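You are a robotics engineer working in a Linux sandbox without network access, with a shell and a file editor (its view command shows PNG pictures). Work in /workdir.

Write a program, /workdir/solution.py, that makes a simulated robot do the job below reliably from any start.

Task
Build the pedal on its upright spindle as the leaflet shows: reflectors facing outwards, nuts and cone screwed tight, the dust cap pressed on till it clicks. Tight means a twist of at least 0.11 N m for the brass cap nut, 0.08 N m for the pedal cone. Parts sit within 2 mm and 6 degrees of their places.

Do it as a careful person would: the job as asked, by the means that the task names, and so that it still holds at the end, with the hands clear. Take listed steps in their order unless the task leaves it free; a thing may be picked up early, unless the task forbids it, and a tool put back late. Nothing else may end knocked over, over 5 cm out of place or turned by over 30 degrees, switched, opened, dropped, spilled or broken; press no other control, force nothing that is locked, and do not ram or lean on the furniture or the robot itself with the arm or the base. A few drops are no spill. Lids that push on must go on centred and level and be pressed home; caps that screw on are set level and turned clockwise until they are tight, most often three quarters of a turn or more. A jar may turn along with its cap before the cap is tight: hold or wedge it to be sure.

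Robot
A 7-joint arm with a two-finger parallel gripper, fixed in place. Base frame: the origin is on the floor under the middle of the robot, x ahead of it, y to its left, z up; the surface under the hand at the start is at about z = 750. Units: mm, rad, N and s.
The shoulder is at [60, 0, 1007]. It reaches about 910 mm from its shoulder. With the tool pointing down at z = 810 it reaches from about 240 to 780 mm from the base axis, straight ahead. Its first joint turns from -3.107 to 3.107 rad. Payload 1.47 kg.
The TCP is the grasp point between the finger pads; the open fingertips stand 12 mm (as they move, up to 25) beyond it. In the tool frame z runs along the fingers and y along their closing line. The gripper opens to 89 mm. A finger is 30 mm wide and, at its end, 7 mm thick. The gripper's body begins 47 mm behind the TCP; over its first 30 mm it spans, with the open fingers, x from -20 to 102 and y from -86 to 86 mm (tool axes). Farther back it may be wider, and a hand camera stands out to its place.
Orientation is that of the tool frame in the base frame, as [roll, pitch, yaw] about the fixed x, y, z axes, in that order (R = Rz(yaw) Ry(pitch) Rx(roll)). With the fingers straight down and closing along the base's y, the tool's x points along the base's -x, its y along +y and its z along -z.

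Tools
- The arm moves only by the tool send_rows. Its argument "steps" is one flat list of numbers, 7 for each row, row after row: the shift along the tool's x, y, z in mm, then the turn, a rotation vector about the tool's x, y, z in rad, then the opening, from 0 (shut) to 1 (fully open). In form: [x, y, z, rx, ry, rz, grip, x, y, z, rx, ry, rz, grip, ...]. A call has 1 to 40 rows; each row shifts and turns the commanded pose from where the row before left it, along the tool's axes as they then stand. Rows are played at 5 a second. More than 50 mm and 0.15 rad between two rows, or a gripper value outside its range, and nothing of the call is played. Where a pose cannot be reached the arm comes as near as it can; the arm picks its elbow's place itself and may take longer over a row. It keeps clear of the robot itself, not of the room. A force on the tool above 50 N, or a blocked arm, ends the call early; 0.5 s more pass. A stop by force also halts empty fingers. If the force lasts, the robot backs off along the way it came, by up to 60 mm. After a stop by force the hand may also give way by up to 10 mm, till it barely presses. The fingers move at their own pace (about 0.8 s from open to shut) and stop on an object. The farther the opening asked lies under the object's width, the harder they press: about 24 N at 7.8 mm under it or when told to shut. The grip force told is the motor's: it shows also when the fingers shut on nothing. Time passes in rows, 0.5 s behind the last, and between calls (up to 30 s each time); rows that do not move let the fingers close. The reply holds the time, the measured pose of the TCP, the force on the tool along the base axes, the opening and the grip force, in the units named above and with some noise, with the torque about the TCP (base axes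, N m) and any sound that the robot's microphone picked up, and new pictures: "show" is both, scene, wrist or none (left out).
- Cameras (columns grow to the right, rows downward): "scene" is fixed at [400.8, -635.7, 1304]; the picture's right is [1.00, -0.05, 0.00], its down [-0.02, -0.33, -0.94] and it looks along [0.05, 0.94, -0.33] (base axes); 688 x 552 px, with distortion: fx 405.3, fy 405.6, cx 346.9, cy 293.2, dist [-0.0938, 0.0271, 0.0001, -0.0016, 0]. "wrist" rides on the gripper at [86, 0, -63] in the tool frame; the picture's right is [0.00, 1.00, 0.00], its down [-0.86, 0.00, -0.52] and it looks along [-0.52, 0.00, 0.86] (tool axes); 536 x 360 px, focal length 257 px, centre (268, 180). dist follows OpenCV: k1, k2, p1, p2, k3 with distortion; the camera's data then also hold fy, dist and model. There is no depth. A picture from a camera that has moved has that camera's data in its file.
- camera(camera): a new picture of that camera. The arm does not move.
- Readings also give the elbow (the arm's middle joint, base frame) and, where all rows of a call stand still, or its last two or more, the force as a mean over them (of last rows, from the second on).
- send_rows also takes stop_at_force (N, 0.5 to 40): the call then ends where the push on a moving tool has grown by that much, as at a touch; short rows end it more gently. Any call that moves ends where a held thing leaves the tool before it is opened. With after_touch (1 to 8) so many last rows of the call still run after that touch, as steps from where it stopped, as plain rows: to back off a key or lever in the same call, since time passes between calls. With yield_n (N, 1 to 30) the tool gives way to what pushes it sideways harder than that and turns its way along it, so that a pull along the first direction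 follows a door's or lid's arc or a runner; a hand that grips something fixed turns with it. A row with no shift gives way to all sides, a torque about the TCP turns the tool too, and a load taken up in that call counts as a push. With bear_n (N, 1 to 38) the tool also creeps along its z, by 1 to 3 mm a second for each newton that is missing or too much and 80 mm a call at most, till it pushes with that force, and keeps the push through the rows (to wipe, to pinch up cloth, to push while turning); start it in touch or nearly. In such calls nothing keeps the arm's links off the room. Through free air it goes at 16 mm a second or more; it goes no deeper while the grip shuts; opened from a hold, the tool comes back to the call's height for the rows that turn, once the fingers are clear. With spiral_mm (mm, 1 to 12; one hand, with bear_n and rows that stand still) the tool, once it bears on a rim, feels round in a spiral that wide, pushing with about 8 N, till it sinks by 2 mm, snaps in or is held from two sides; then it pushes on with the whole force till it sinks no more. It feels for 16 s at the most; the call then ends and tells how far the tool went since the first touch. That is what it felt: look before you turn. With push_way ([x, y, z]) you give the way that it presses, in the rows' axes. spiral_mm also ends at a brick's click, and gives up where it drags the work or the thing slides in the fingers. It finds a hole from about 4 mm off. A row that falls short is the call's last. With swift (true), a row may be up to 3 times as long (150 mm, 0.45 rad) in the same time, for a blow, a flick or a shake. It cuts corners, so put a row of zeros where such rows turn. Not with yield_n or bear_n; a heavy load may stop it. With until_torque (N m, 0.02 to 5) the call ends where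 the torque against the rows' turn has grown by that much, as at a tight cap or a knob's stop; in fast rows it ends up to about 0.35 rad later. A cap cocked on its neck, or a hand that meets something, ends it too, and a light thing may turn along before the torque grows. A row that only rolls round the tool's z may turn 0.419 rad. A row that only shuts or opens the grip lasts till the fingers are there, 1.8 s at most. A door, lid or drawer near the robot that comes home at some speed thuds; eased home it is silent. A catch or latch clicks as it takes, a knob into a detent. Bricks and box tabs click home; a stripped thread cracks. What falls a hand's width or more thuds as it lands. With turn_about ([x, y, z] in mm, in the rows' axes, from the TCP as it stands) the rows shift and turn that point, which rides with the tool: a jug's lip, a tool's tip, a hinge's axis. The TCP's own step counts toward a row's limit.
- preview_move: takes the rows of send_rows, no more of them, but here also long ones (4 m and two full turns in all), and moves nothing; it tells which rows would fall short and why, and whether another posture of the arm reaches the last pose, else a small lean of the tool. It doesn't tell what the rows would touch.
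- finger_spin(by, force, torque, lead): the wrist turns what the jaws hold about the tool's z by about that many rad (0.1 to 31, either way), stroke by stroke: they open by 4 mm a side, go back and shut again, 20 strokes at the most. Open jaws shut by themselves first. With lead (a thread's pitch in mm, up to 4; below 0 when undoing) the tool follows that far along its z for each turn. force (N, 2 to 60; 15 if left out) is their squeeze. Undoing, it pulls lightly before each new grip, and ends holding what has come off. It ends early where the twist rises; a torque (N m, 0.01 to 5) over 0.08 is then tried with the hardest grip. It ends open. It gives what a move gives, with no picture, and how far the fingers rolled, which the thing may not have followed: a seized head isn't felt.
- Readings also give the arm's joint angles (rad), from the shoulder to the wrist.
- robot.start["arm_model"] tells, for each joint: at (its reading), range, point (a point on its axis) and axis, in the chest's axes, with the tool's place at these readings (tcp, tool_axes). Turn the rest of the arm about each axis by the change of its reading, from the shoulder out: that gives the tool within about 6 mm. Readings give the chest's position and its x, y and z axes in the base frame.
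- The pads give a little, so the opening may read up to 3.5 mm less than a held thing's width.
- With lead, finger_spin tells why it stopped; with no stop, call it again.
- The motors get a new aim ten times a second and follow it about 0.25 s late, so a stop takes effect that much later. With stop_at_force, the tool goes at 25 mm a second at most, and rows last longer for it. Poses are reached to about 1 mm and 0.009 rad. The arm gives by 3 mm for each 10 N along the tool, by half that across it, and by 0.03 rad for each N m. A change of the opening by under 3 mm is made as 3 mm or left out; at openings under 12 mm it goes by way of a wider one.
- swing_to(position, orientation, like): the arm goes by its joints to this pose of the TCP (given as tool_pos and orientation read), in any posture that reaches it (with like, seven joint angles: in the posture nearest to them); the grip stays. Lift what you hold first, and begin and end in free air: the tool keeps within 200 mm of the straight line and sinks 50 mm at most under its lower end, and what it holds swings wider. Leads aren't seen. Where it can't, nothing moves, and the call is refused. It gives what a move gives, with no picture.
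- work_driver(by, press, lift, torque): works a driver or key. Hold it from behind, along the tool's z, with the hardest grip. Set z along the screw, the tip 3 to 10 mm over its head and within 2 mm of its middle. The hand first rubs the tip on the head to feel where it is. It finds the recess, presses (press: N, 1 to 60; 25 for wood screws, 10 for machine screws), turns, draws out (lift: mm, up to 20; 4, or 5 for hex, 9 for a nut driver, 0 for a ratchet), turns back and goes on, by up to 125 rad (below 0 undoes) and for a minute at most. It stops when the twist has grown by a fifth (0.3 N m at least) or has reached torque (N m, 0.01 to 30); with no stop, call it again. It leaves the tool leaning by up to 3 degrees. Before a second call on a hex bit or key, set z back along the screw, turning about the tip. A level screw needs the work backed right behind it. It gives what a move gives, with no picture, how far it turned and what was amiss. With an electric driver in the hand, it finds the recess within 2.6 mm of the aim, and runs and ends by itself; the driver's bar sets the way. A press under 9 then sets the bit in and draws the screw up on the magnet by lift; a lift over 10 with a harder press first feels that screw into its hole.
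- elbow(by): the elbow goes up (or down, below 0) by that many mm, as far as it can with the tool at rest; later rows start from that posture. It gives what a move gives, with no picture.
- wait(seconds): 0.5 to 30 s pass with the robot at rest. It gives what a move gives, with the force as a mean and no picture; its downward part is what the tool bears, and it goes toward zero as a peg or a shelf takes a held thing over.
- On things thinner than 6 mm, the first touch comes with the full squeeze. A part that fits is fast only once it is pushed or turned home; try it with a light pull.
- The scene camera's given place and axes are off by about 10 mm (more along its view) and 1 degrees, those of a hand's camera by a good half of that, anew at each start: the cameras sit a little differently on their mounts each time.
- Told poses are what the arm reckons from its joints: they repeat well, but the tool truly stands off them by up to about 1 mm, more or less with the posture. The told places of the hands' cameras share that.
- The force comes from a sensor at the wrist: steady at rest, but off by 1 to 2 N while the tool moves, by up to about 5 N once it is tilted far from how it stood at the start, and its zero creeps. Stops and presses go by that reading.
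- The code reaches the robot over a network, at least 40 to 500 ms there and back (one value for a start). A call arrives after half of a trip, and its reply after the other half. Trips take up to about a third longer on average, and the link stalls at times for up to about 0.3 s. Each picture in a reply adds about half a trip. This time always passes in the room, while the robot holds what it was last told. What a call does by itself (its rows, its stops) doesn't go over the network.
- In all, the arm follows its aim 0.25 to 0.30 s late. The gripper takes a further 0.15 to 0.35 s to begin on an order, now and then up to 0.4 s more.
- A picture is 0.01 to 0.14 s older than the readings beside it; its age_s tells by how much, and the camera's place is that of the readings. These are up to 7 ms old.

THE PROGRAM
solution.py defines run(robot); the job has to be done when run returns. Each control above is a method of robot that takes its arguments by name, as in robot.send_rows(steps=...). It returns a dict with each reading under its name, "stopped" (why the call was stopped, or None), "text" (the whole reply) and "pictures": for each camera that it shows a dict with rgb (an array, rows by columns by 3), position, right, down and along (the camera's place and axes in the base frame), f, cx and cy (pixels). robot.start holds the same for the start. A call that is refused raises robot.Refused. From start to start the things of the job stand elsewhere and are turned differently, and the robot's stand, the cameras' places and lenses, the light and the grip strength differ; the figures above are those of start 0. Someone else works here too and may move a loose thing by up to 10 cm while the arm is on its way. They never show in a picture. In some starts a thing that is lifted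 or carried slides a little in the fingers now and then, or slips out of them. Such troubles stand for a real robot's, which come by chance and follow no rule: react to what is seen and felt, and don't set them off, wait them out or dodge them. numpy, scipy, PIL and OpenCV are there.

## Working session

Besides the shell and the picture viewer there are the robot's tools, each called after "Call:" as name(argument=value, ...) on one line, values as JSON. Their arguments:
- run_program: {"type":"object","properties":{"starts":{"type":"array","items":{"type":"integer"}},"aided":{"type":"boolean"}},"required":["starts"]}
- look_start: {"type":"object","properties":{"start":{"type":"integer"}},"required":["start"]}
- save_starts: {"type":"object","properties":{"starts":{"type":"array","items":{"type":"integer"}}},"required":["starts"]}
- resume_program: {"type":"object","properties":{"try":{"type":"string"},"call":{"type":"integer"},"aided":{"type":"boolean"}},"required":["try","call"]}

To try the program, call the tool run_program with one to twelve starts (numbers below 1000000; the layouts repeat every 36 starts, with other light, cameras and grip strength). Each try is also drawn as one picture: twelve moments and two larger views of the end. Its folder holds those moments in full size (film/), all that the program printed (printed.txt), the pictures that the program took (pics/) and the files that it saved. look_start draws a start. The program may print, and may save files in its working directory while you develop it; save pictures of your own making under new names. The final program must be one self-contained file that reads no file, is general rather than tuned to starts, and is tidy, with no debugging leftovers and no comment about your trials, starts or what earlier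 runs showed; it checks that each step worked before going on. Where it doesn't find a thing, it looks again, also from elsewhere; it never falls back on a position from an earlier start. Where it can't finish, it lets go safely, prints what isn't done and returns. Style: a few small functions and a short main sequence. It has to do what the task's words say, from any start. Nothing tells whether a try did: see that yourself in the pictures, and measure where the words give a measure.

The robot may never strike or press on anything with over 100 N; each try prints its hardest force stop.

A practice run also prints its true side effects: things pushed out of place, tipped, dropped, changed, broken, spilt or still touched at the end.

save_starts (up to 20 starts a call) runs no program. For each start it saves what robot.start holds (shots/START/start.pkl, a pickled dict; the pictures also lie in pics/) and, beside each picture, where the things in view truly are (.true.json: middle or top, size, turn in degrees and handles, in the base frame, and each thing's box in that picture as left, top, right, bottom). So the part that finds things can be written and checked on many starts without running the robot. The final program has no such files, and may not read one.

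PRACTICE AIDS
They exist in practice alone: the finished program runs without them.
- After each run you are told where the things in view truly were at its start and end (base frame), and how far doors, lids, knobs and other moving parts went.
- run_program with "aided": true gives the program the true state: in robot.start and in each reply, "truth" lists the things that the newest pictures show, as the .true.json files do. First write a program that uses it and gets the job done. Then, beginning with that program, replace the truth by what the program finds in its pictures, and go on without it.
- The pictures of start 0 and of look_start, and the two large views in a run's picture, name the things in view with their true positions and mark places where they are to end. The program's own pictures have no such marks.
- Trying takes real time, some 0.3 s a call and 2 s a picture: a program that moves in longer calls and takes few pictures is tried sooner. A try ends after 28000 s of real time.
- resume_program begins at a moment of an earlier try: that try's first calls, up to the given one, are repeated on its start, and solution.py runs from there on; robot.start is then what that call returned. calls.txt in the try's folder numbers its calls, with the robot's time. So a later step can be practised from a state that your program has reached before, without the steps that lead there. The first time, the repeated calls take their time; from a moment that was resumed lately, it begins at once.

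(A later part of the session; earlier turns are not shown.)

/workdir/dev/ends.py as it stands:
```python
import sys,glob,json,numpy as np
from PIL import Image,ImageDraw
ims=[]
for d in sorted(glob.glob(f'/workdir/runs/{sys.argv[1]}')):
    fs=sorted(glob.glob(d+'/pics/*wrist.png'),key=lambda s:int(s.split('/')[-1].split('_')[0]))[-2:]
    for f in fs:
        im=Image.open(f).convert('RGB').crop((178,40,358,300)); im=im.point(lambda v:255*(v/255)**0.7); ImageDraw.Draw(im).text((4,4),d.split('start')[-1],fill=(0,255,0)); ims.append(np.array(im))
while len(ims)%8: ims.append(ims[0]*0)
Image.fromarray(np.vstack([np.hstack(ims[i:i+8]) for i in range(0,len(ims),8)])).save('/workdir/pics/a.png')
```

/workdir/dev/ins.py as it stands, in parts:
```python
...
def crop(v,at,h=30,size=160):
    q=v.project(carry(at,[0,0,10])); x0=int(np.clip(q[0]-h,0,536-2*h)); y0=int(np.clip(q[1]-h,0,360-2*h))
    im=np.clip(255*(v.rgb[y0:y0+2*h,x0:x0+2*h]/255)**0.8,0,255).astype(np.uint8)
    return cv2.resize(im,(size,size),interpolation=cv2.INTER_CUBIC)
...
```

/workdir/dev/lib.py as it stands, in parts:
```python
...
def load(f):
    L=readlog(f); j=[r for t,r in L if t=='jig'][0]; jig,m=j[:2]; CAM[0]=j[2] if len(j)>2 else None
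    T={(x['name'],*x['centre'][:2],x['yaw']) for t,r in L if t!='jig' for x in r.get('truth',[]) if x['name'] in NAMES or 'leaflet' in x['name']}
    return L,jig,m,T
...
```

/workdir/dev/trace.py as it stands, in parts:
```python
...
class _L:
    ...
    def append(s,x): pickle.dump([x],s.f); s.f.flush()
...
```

View /workdir/pics/a.png

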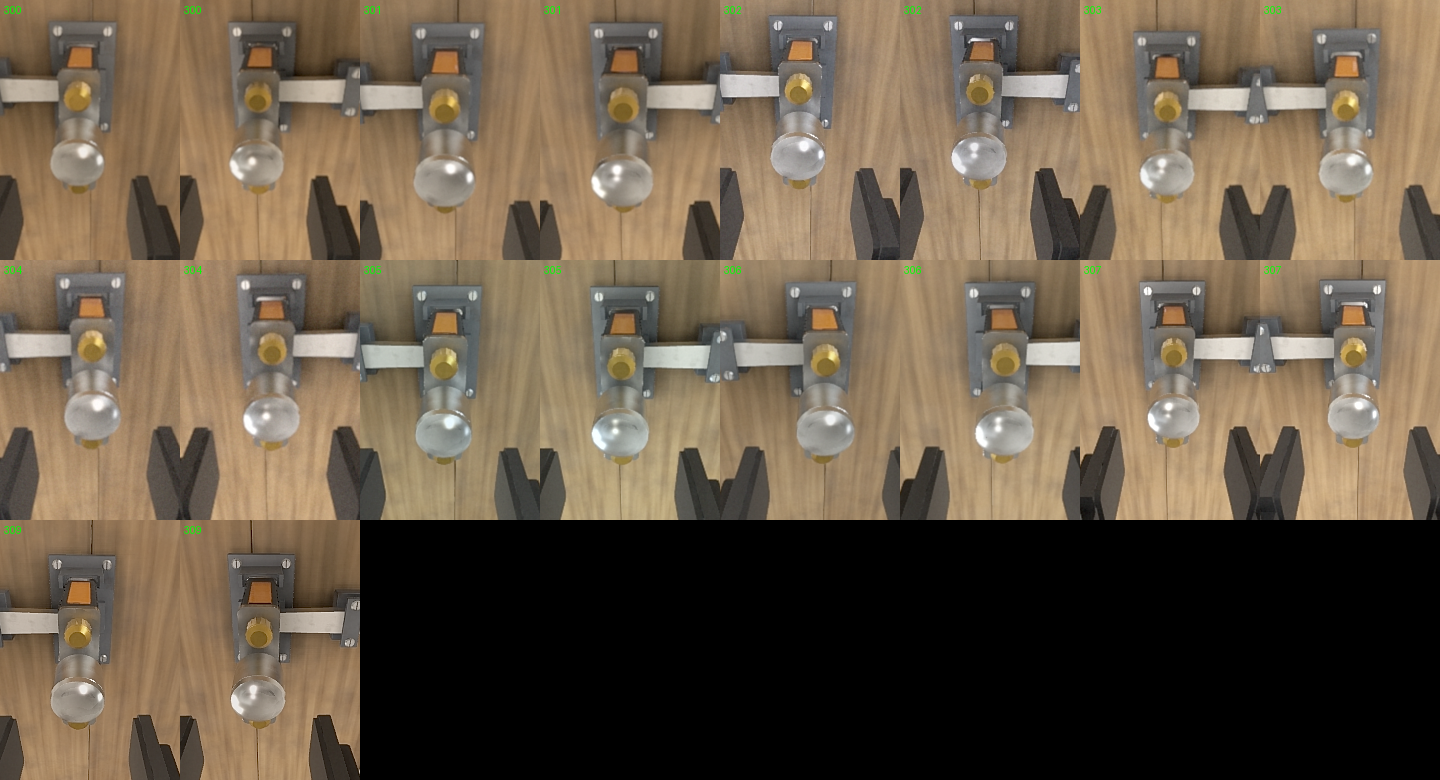

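Call:
run_program(starts=[310,311,312,313,314,315,316,317,318,319])

```text
start 310: the program ran to its end; ended at 1272 s after 509 calls; force stops 0; side effects: none; picture: runs/055_start310/film.png
truly, at the start (base frame, mm): pedal ball cage middle [271.0, 481.0, 753.0], turned 177.0 degrees; pedal frame middle [355.0, 578.0, 791.0], turned 67.0 degrees; pedal barrel middle [236.0, 648.0, 778.0], turned -137.0 degrees; rubber pedal block middle [283.0, 534.0, 783.0], turned 121.0 degrees; rubber pedal block middle [440.0, 288.0, 783.0], turned 132.0 degrees; pedal end plate middle [598.0, 135.0, 756.0], turned -177.0 degrees; pedal ball cage middle [402.0, 496.0, 753.0], turned -148.0 degrees; brass cap nut middle [571.0, 319.0, 756.0], turned 93.0 degrees; brass cap nut middle [496.0, 340.0, 756.0], turned -87.0 degrees; pedal cone middle [694.0, 130.0, 755.0], turned 93.0 degrees; pedal dust cap middle [662.0, 223.0, 766.0], turned -86.0 degrees; pedal leaflet middle [614.0, 573.0, 883.0], turned -43.0 degrees
truly, at the end (base frame, mm): pedal frame middle [439.0, 396.0, 827.0], turned 135.0 degrees; pedal barrel middle [439.0, 396.0, 827.0], turned -77.0 degrees; rubber pedal block middle [461.0, 374.0, 823.0], turned -45.0 degrees; rubber pedal block middle [417.0, 419.0, 823.0], turned 134.0 degrees; pedal end plate middle [439.0, 396.0, 862.0], turned -46.0 degrees; brass cap nut middle [460.0, 374.0, 866.0], turned -171.0 degrees; brass cap nut middle [417.0, 418.0, 866.0], turned -119.0 degrees; pedal dust cap middle [439.0, 396.0, 876.0], turned 33.0 degrees; pedal leaflet middle [614.0, 573.0, 883.0], turned -43.0 degrees
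Looking again: the part is no longer where it stood.
The pedal is built.

start 311: the program ran to its end; ended at 1135 s after 491 calls; force stops 0; side effects: none; picture: runs/055_start311/film.png
truly, at the start (base frame, mm): pedal ball cage middle [451.0, 252.0, 753.0], turned -139.0 degrees; pedal frame middle [642.0, 253.0, 791.0], turned 158.0 degrees; pedal barrel middle [389.0, 410.0, 778.0], turned -40.0 degrees; rubber pedal block middle [300.0, 472.0, 783.0], turned 159.0 degrees; rubber pedal block middle [306.0, 297.0, 783.0], turned -59.0 degrees; pedal end plate middle [517.0, 361.0, 756.0], turned 98.0 degrees; pedal ball cage middle [592.0, 198.0, 753.0], turned 77.0 degrees; brass cap nut middle [732.0, 167.0, 756.0], turned 27.0 degrees; brass cap nut middle [577.0, 24.0, 756.0], turned 68.0 degrees; pedal cone middle [474.0, 212.0, 755.0], turned -168.0 degrees; pedal dust cap middle [554.0, 152.0, 766.0], turned 78.0 degrees; pedal leaflet middle [663.0, 440.0, 883.0], turned -47.0 degrees
truly, at the end (base frame, mm): pedal frame middle [509.0, 255.0, 827.0], turned 134.0 degrees; pedal barrel middle [509.0, 254.0, 827.0], turned -147.0 degrees; rubber pedal block middle [531.0, 232.0, 823.0], turned -46.0 degrees; rubber pedal block middle [487.0, 277.0, 823.0], turned 135.0 degrees; pedal end plate middle [509.0, 254.0, 862.0], turned -46.0 degrees; brass cap nut middle [488.0, 277.0, 866.0], turned -43.0 degrees; brass cap nut middle [531.0, 232.0, 866.0], turned -165.0 degrees; pedal dust cap middle [509.0, 254.0, 876.0], turned -12.0 degrees; pedal leaflet middle [663.0, 440.0, 883.0], turned -47.0 degrees
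The pedal is built.

start 312: the program ran to its end; ended at 1334 s after 589 calls; force stops 0; side effects: none; picture: runs/055_start312/film.png
truly, at the start (base frame, mm): pedal ball cage middle [583.0, 12.0, 753.0], turned -97.0 degrees; pedal frame middle [393.0, 596.0, 791.0], turned 56.0 degrees; pedal barrel middle [330.0, 311.0, 778.0], turned -136.0 degrees; rubber pedal block middle [370.0, 288.0, 783.0], turned -173.0 degrees; rubber pedal block middle [433.0, 450.0, 783.0], turned 88.0 degrees; pedal end plate middle [837.0, 132.0, 756.0], turned -152.0 degrees; pedal ball cage middle [671.0, 244.0, 753.0], turned -125.0 degrees; brass cap nut middle [475.0, 397.0, 756.0], turned 107.0 degrees; brass cap nut middle [667.0, 114.0, 756.0], turned -86.0 degrees; pedal cone middle [501.0, 97.0, 755.0], turned -125.0 degrees; pedal dust cap middle [600.0, 257.0, 766.0], turned -22.0 degrees
truly, at the end (base frame, mm): pedal frame middle [474.0, 290.0, 827.0], turned -46.0 degrees; rubber pedal block middle [452.0, 313.0, 823.0], turned 135.0 degrees; rubber pedal block middle [496.0, 268.0, 823.0], turned -46.0 degrees; pedal end plate middle [474.0, 290.0, 862.0], turned 134.0 degrees; brass cap nut middle [452.0, 312.0, 866.0], turned 68.0 degrees; brass cap nut middle [496.0, 268.0, 866.0], turned 8.0 degrees; pedal dust cap middle [474.0, 290.0, 876.0], turned -68.0 degrees; pedal leaflet middle [651.0, 456.0, 883.0], turned -45.0 degrees
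Looking again: the part slipped out of the fingers.
The pedal is built.

start 313: the program ran to its end; ended at 1072 s after 479 calls; force stops 0; side effects: none; picture: runs/055_start313/film.png
truly, at the start (base frame, mm): pedal ball cage middle [452.0, 435.0, 753.0], turned 44.0 degrees; pedal frame middle [228.0, 378.0, 791.0], turned 12.0 degrees; pedal barrel middle [363.0, 509.0, 778.0], turned 65.0 degrees; rubber pedal block middle [467.0, 231.0, 783.0], turned -107.0 degrees; rubber pedal block middle [225.0, 629.0, 783.0], turned 3.0 degrees; pedal end plate middle [633.0, 252.0, 756.0], turned 115.0 degrees; pedal ball cage middle [331.0, 265.0, 753.0], turned 141.0 degrees; brass cap nut middle [468.0, 104.0, 756.0], turned 176.0 degrees; brass cap nut middle [613.0, 165.0, 756.0], turned 174.0 degrees; pedal cone middle [715.0, 48.0, 755.0], turned -46.0 degrees; pedal dust cap middle [507.0, 49.0, 766.0], turned 63.0 degrees
truly, at the end (base frame, mm): pedal frame middle [439.0, 325.0, 827.0], turned -46.0 degrees; pedal barrel middle [439.0, 325.0, 827.0], turned -69.0 degrees; rubber pedal block middle [417.0, 348.0, 823.0], turned 134.0 degrees; rubber pedal block middle [461.0, 303.0, 823.0], turned -45.0 degrees; pedal end plate middle [439.0, 325.0, 862.0], turned 134.0 degrees; brass cap nut middle [417.0, 348.0, 866.0], turned 105.0 degrees; brass cap nut middle [460.0, 303.0, 866.0], turned -78.0 degrees; pedal dust cap middle [439.0, 325.0, 876.0], turned 19.0 degrees; pedal leaflet middle [536.0, 558.0, 883.0], turned -41.0 degrees
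The pedal is built.

start 314: the program ran to its end; ended at 1386 s after 534 calls; force stops 0; side effects: none; picture: runs/055_start314/film.png
truly, at the start (base frame, mm): pedal ball cage middle [418.0, 158.0, 753.0], turned -39.0 degrees; pedal frame middle [314.0, 417.0, 791.0], turned 75.0 degrees; pedal barrel middle [204.0, 544.0, 778.0], turned 144.0 degrees; rubber pedal block middle [447.0, 382.0, 783.0], turned -3.0 degrees; rubber pedal block middle [143.0, 422.0, 783.0], turned 166.0 degrees; pedal end plate middle [330.0, 252.0, 756.0], turned -151.0 degrees; pedal ball cage middle [677.0, 100.0, 753.0], turned -46.0 degrees; brass cap nut middle [632.0, 190.0, 756.0], turned -92.0 degrees; brass cap nut middle [395.0, 414.0, 756.0], turned 162.0 degrees; pedal cone middle [478.0, 173.0, 755.0], turned -7.0 degrees; pedal dust cap middle [603.0, 278.0, 766.0], turned -101.0 degrees
truly, at the end (base frame, mm): pedal frame middle [474.0, 290.0, 827.0], turned 135.0 degrees; pedal barrel middle [474.0, 290.0, 827.0], turned 25.0 degrees; rubber pedal block middle [452.0, 312.0, 823.0], turned 134.0 degrees; rubber pedal block middle [496.0, 267.0, 823.0], turned -46.0 degrees; pedal end plate middle [474.0, 290.0, 862.0], turned 134.0 degrees; brass cap nut middle [496.0, 268.0, 866.0], turned 12.0 degrees; brass cap nut middle [452.0, 312.0, 866.0], turned 56.0 degrees; pedal dust cap middle [474.0, 290.0, 876.0], turned -146.0 degrees; pedal leaflet middle [653.0, 469.0, 883.0], turned -45.0 degrees
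truly, parts that move: light switch rocker turns from -7 (shut) to 7 (open) degrees: 7 at the start, 7 to 7 on the way, 7 at the end
Looking again: the fingers did not close on the part.
The pedal is built.

start 315: the program ran to its end; ended at 1186 s after 531 calls; force stops 0; side effects: none; picture: runs/055_start315/film.png
truly, at the start (base frame, mm): pedal ball cage middle [191.0, 574.0, 753.0], turned -128.0 degrees; pedal frame middle [490.0, 136.0, 791.0], turned 82.0 degrees; pedal barrel middle [307.0, 574.0, 778.0], turned -80.0 degrees; rubber pedal block middle [299.0, 443.0, 783.0], turned 21.0 degrees; rubber pedal block middle [386.0, 197.0, 783.0], turned -6.0 degrees; pedal end plate middle [523.0, 255.0, 756.0], turned 74.0 degrees; pedal ball cage middle [214.0, 370.0, 753.0], turned 0.0 degrees; brass cap nut middle [565.0, 95.0, 756.0], turned 135.0 degrees; brass cap nut middle [358.0, 443.0, 756.0], turned -72.0 degrees; pedal cone middle [643.0, 194.0, 755.0], turned -50.0 degrees; pedal dust cap middle [588.0, 166.0, 766.0], turned -127.0 degrees
truly, at the end (base frame, mm): pedal frame middle [403.0, 290.0, 827.0], turned 134.0 degrees; pedal barrel middle [403.0, 290.0, 827.0], turned 178.0 degrees; rubber pedal block middle [425.0, 268.0, 823.0], turned -44.0 degrees; rubber pedal block middle [381.0, 313.0, 823.0], turned 134.0 degrees; pedal end plate middle [403.0, 290.0, 862.0], turned 134.0 degrees; brass cap nut middle [425.0, 268.0, 866.0], turned -112.0 degrees; brass cap nut middle [382.0, 312.0, 866.0], turned 147.0 degrees; pedal dust cap middle [403.0, 290.0, 876.0], turned 175.0 degrees; pedal leaflet middle [609.0, 429.0, 883.0], turned -42.0 degrees
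truly, parts that move: light switch rocker turns from -7 (shut) to 7 (open) degrees: 7 at the start, 7 to 7 on the way, 7 at the end
Looking again: the part slipped out of the fingers.
Looking again: the part is no longer where it stood.
The pedal is built.

start 316: the program ran to its end; ended at 1481 s after 807 calls; force stops 0; side effects: none; picture: runs/055_start316/film.png
truly, at the start (base frame, mm): pedal ball cage middle [574.0, -22.0, 753.0], turned 93.0 degrees; pedal frame middle [752.0, -152.0, 791.0], turned -81.0 degrees; pedal barrel middle [753.0, -1.0, 778.0], turned 86.0 degrees; rubber pedal block middle [609.0, 177.0, 783.0], turned 136.0 degrees; rubber pedal block middle [621.0, 36.0, 783.0], turned 25.0 degrees; pedal end plate middle [611.0, -389.0, 756.0], turned -130.0 degrees; pedal ball cage middle [690.0, -443.0, 753.0], turned 58.0 degrees; brass cap nut middle [531.0, -50.0, 756.0], turned -41.0 degrees; brass cap nut middle [682.0, -199.0, 756.0], turned -60.0 degrees; pedal cone middle [705.0, -48.0, 755.0], turned -81.0 degrees; pedal dust cap middle [709.0, -263.0, 766.0], turned 67.0 degrees
truly, at the end (base frame, mm): pedal frame middle [640.0, -80.0, 827.0], turned -90.0 degrees; pedal barrel middle [640.0, -80.0, 827.0], turned -48.0 degrees; rubber pedal block middle [640.0, -112.0, 823.0], turned -90.0 degrees; rubber pedal block middle [640.0, -49.0, 823.0], turned 91.0 degrees; pedal end plate middle [640.0, -80.0, 862.0], turned 90.0 degrees; brass cap nut middle [640.0, -49.0, 866.0], turned 174.0 degrees; brass cap nut middle [640.0, -111.0, 866.0], turned -1.0 degrees; pedal dust cap middle [640.0, -80.0, 876.0], turned -10.0 degrees; pedal leaflet middle [894.0, -80.0, 883.0], turned -90.0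 degrees
truly, parts that move: light switch rocker turns from -7 (shut) to 7 (open) degrees: 7 at the start, 7 to 7 on the way, 7 at the end
Looking again: the part slipped out of the fingers.
Looking again: the part slipped out of the fingers.
The pedal is built.

start 317: the program ran to its end; ended at 1080 s after 460 calls; force stops 0; side effects: none; picture: runs/055_start317/film.png
truly, at the start (base frame, mm): pedal ball cage middle [491.0, 276.0, 753.0], turned -41.0 degrees; pedal frame middle [359.0, 198.0, 791.0], turned -130.0 degrees; pedal barrel middle [306.0, 471.0, 778.0], turned -124.0 degrees; rubber pedal block middle [245.0, 275.0, 783.0], turned 54.0 degrees; rubber pedal block middle [360.0, 354.0, 783.0], turned -4.0 degrees; pedal end plate middle [635.0, -86.0, 756.0], turned -105.0 degrees; pedal ball cage middle [607.0, 196.0, 753.0], turned -74.0 degrees; brass cap nut middle [468.0, 92.0, 756.0], turned -24.0 degrees; brass cap nut middle [520.0, 78.0, 756.0], turned -152.0 degrees; pedal cone middle [620.0, 16.0, 755.0], turned -59.0 degrees; pedal dust cap middle [719.0, 137.0, 766.0], turned 103.0 degrees
truly, at the end (base frame, mm): pedal frame middle [509.0, 184.0, 827.0], turned -46.0 degrees; rubber pedal block middle [487.0, 207.0, 823.0], turned 134.0 degrees; pedal end plate middle [509.0, 184.0, 862.0], turned 134.0 degrees; brass cap nut middle [488.0, 206.0, 866.0], turned -91.0 degrees; brass cap nut middle [531.0, 162.0, 866.0], turned -27.0 degrees; pedal dust cap middle [509.0, 184.0, 876.0], turned 58.0 degrees; pedal leaflet middle [689.0, 363.0, 883.0], turned -45.0 degrees
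The pedal is built.

start 318: the program ran to its end; ended at 1334 s after 502 calls; force stops 0; side effects: none; picture: runs/055_start318/film.png
truly, at the start (base frame, mm): pedal ball cage middle [248.0, 622.0, 753.0], turned -149.0 degrees; pedal frame middle [414.0, 412.0, 791.0], turned 23.0 degrees; pedal barrel middle [345.0, 315.0, 778.0], turned -66.0 degrees; rubber pedal block middle [345.0, 504.0, 783.0], turned 137.0 degrees; rubber pedal block middle [222.0, 476.0, 783.0], turned -128.0 degrees; pedal end plate middle [657.0, 218.0, 756.0], turned 127.0 degrees; pedal ball cage middle [554.0, 356.0, 753.0], turned -150.0 degrees; brass cap nut middle [548.0, 250.0, 756.0], turned 31.0 degrees; brass cap nut middle [745.0, 290.0, 756.0], turned -6.0 degrees; pedal cone middle [317.0, 233.0, 755.0], turned 1.0 degrees; pedal dust cap middle [471.0, 182.0, 766.0], turned 152.0 degrees
truly, at the end (base frame, mm): pedal frame middle [439.0, 325.0, 827.0], turned -46.0 degrees; pedal barrel middle [439.0, 325.0, 827.0], turned -173.0 degrees; rubber pedal block middle [417.0, 348.0, 823.0], turned 134.0 degrees; rubber pedal block middle [461.0, 303.0, 823.0], turned -46.0 degrees; pedal end plate middle [439.0, 325.0, 862.0], turned 134.0 degrees; brass cap nut middle [417.0, 348.0, 866.0], turned -80.0 degrees; brass cap nut middle [460.0, 303.0, 866.0], turned 109.0 degrees; pedal dust cap middle [439.0, 325.0, 876.0], turned 77.0 degrees; pedal leaflet middle [611.0, 512.0, 883.0], turned -44.0 degrees
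truly, parts that move: light switch rocker turns from -7 (shut) to 7 (open) degrees: 7 at the start, 7 to 7 on the way, 7 at the end
Looking again: the part is no longer where it stood.
The pedal is built.

start 319: the program ran to its end; ended at 1550 s after 644 calls; force stops 0; side effects: none; picture: runs/055_start319/film.png
truly, at the start (base frame, mm): pedal ball cage middle [400.0, 460.0, 753.0], turned -116.0 degrees; pedal frame middle [347.0, 227.0, 791.0], turned -167.0 degrees; pedal barrel middle [384.0, 323.0, 778.0], turned 45.0 degrees; rubber pedal block middle [277.0, 552.0, 783.0], turned 169.0 degrees; rubber pedal block middle [229.0, 400.0, 783.0], turned -139.0 degrees; pedal end plate middle [629.0, 46.0, 756.0], turned 120.0 degrees; pedal ball cage middle [498.0, 395.0, 753.0], turned -143.0 degrees; brass cap nut middle [654.0, 139.0, 756.0], turned 65.0 degrees; brass cap nut middle [466.0, 132.0, 756.0], turned 138.0 degrees; pedal cone middle [740.0, 286.0, 755.0], turned -137.0 degrees; pedal dust cap middle [460.0, 221.0, 766.0], turned -51.0 degrees
truly, at the end (base frame, mm): pedal frame middle [403.0, 361.0, 827.0], turned 134.0 degrees; rubber pedal block middle [425.0, 338.0, 823.0], turned -46.0 degrees; rubber pedal block middle [381.0, 384.0, 823.0], turned 135.0 degrees; pedal end plate middle [403.0, 361.0, 862.0], turned -46.0 degrees; brass cap nut middle [425.0, 339.0, 866.0], turned -179.0 degrees; brass cap nut middle [381.0, 383.0, 866.0], turned 58.0 degrees; pedal dust cap middle [403.0, 361.0, 876.0], turned 34.0 degrees; pedal leaflet middle [554.0, 550.0, 883.0], turned -45.0 degrees
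Looking again: the part slipped out of the fingers.
Looking again: the part slipped out of the fingers.
The pedal is built.
```

```bash
cd /workdir && python3 dev/ends.py '055_start*' && python3 - <<'E'
import glob,json,numpy as np
from PIL import Image,ImageDraw
at={312:(474,290),317:(509,184),319:(403,361)}
rows=[]
for s,(x,y) in at.items():
    best=[]
    fs=sorted(glob.glob(f'runs/055_start{s}/pics/*wrist.json'),key=lambda t:int(t.split('/')[-1].split('_')[0]))
    last=int(fs[-1].split('/')[-1].split('_')[0])
    for f in fs:
        n=int(f.split('/')[-1].split('_')[0]); j=json.load(open(f)); d=np.array([x,y,830])-j['position']
        u=np.array([d@j['right'],d@j['down'],d@j['along']])
        if u[2]>0:
            q=u[:2]/u[2]*j['f']+[j['cx'],j['cy']]
            if 60<q[0]<476 and 60<q[1]<300 and n>last-260: best.append((n,f,q))
    pick=[best[i] for i in np.linspace(0,len(best)-1,8).astype(int)]
    row=[]
    for n,f,q in pick:
        im=Image.open(f[:-4]+'png').convert('RGB').crop((int(q[0])-75,int(q[1])-75,int(q[0])+75,int(q[1])+75)).resize((180,180),Image.BICUBIC).point(lambda v:255*(v/255)**0.7)
        ImageDraw.Draw(im).text((3,3),f'{s} #{n}',fill=(0,255,0)); row.append(np.array(im))
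    rows.append(np.hstack(row))
Image.fromarray(np.vstack([np.array(Image.open('pics/a.png')),*rows])).save('pics/a.png')
E
cmp solution.py runs/055_start310/solution.py && echo "solution.py is the file that was tried"; grep -n -i -E "NOTE\(|MARK\(|truth|open\(|pickle|debug|trial|practice" solution.py; grep -n "print(" solution.py
```

```text
solution.py is the file that was tried
719:        self.note(robot.start)
721:    def note(self, reply):
745:        stopped = self.note(self.robot.send_rows(steps=np.round(steps, 6).tolist(), **options))["stopped"]
809:                self.note(self.robot.swing_to(position=self.reply["tool_pos"],
1604:            print(f"Taking the part anew: {trouble}.")
1606:            print(f"Looking again: {trouble}.")
1628:        print("The pedal is built.")
1630:        print(f"Stopped: {trouble}. Not done: {', '.join(step.name for step in to_do)}.")
```

View /workdir/pics/a.png

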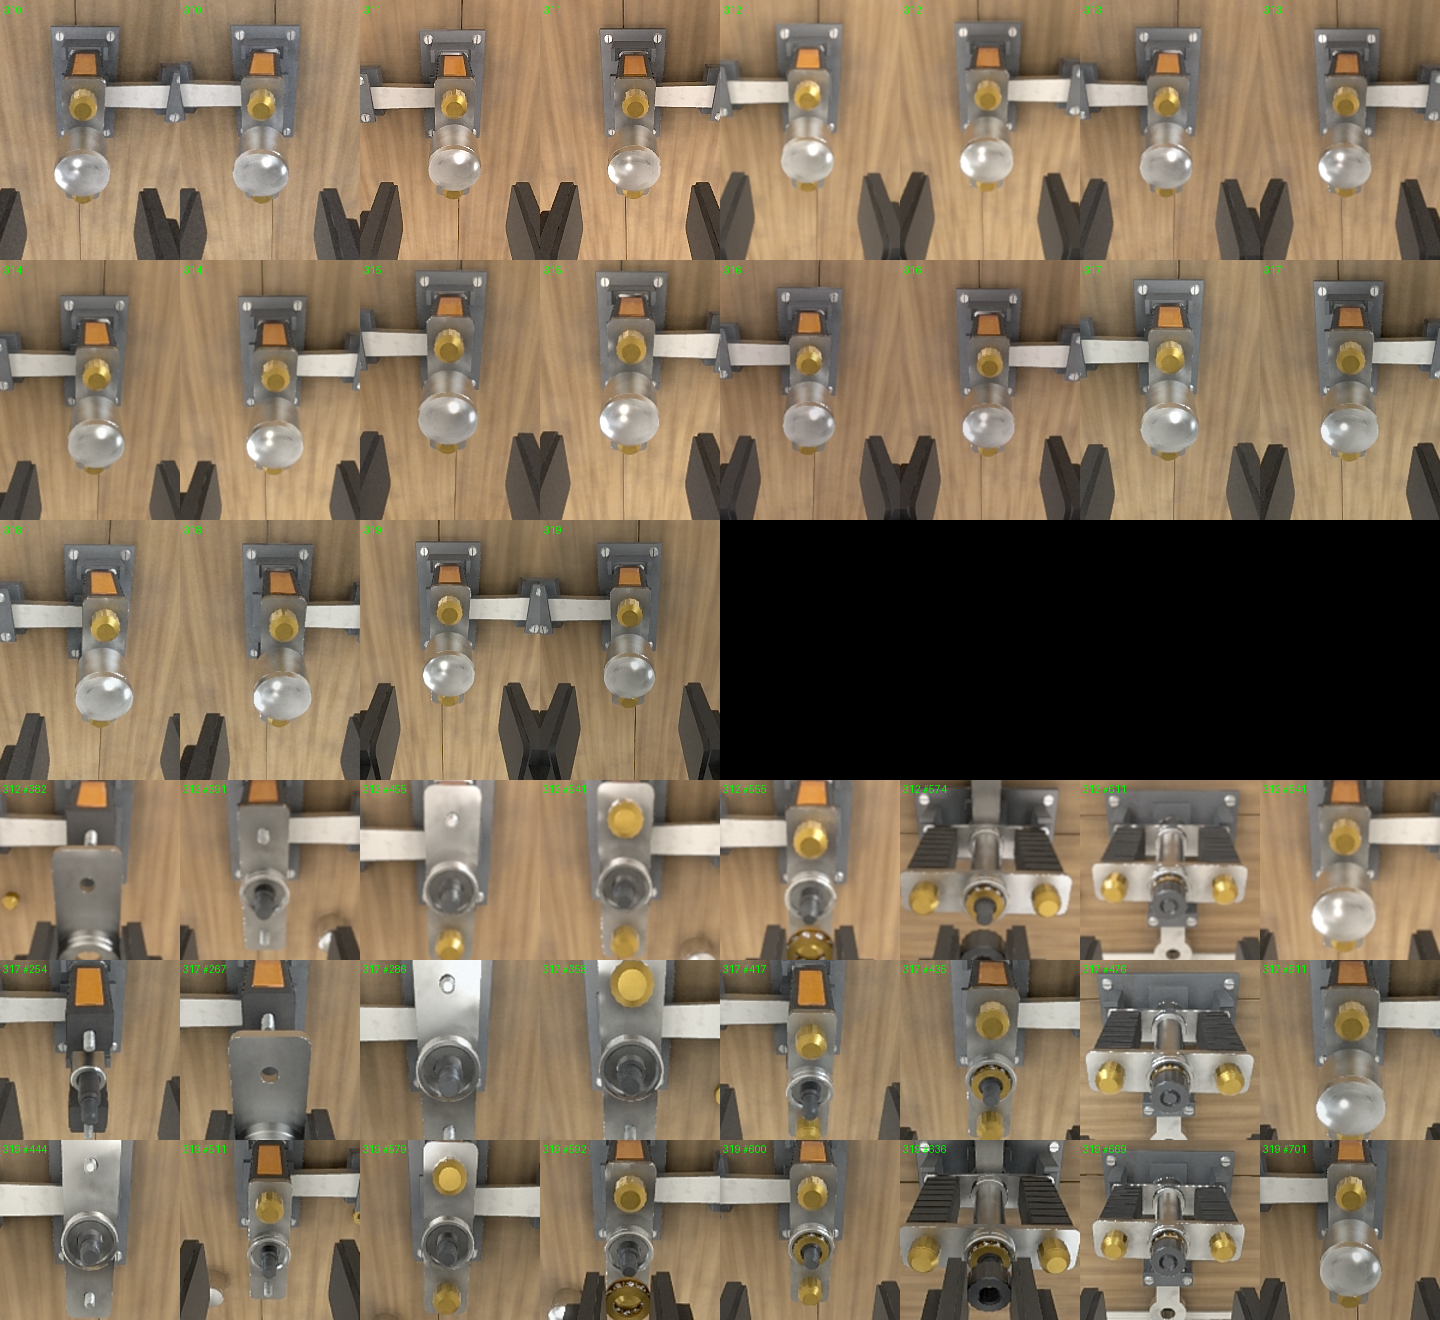

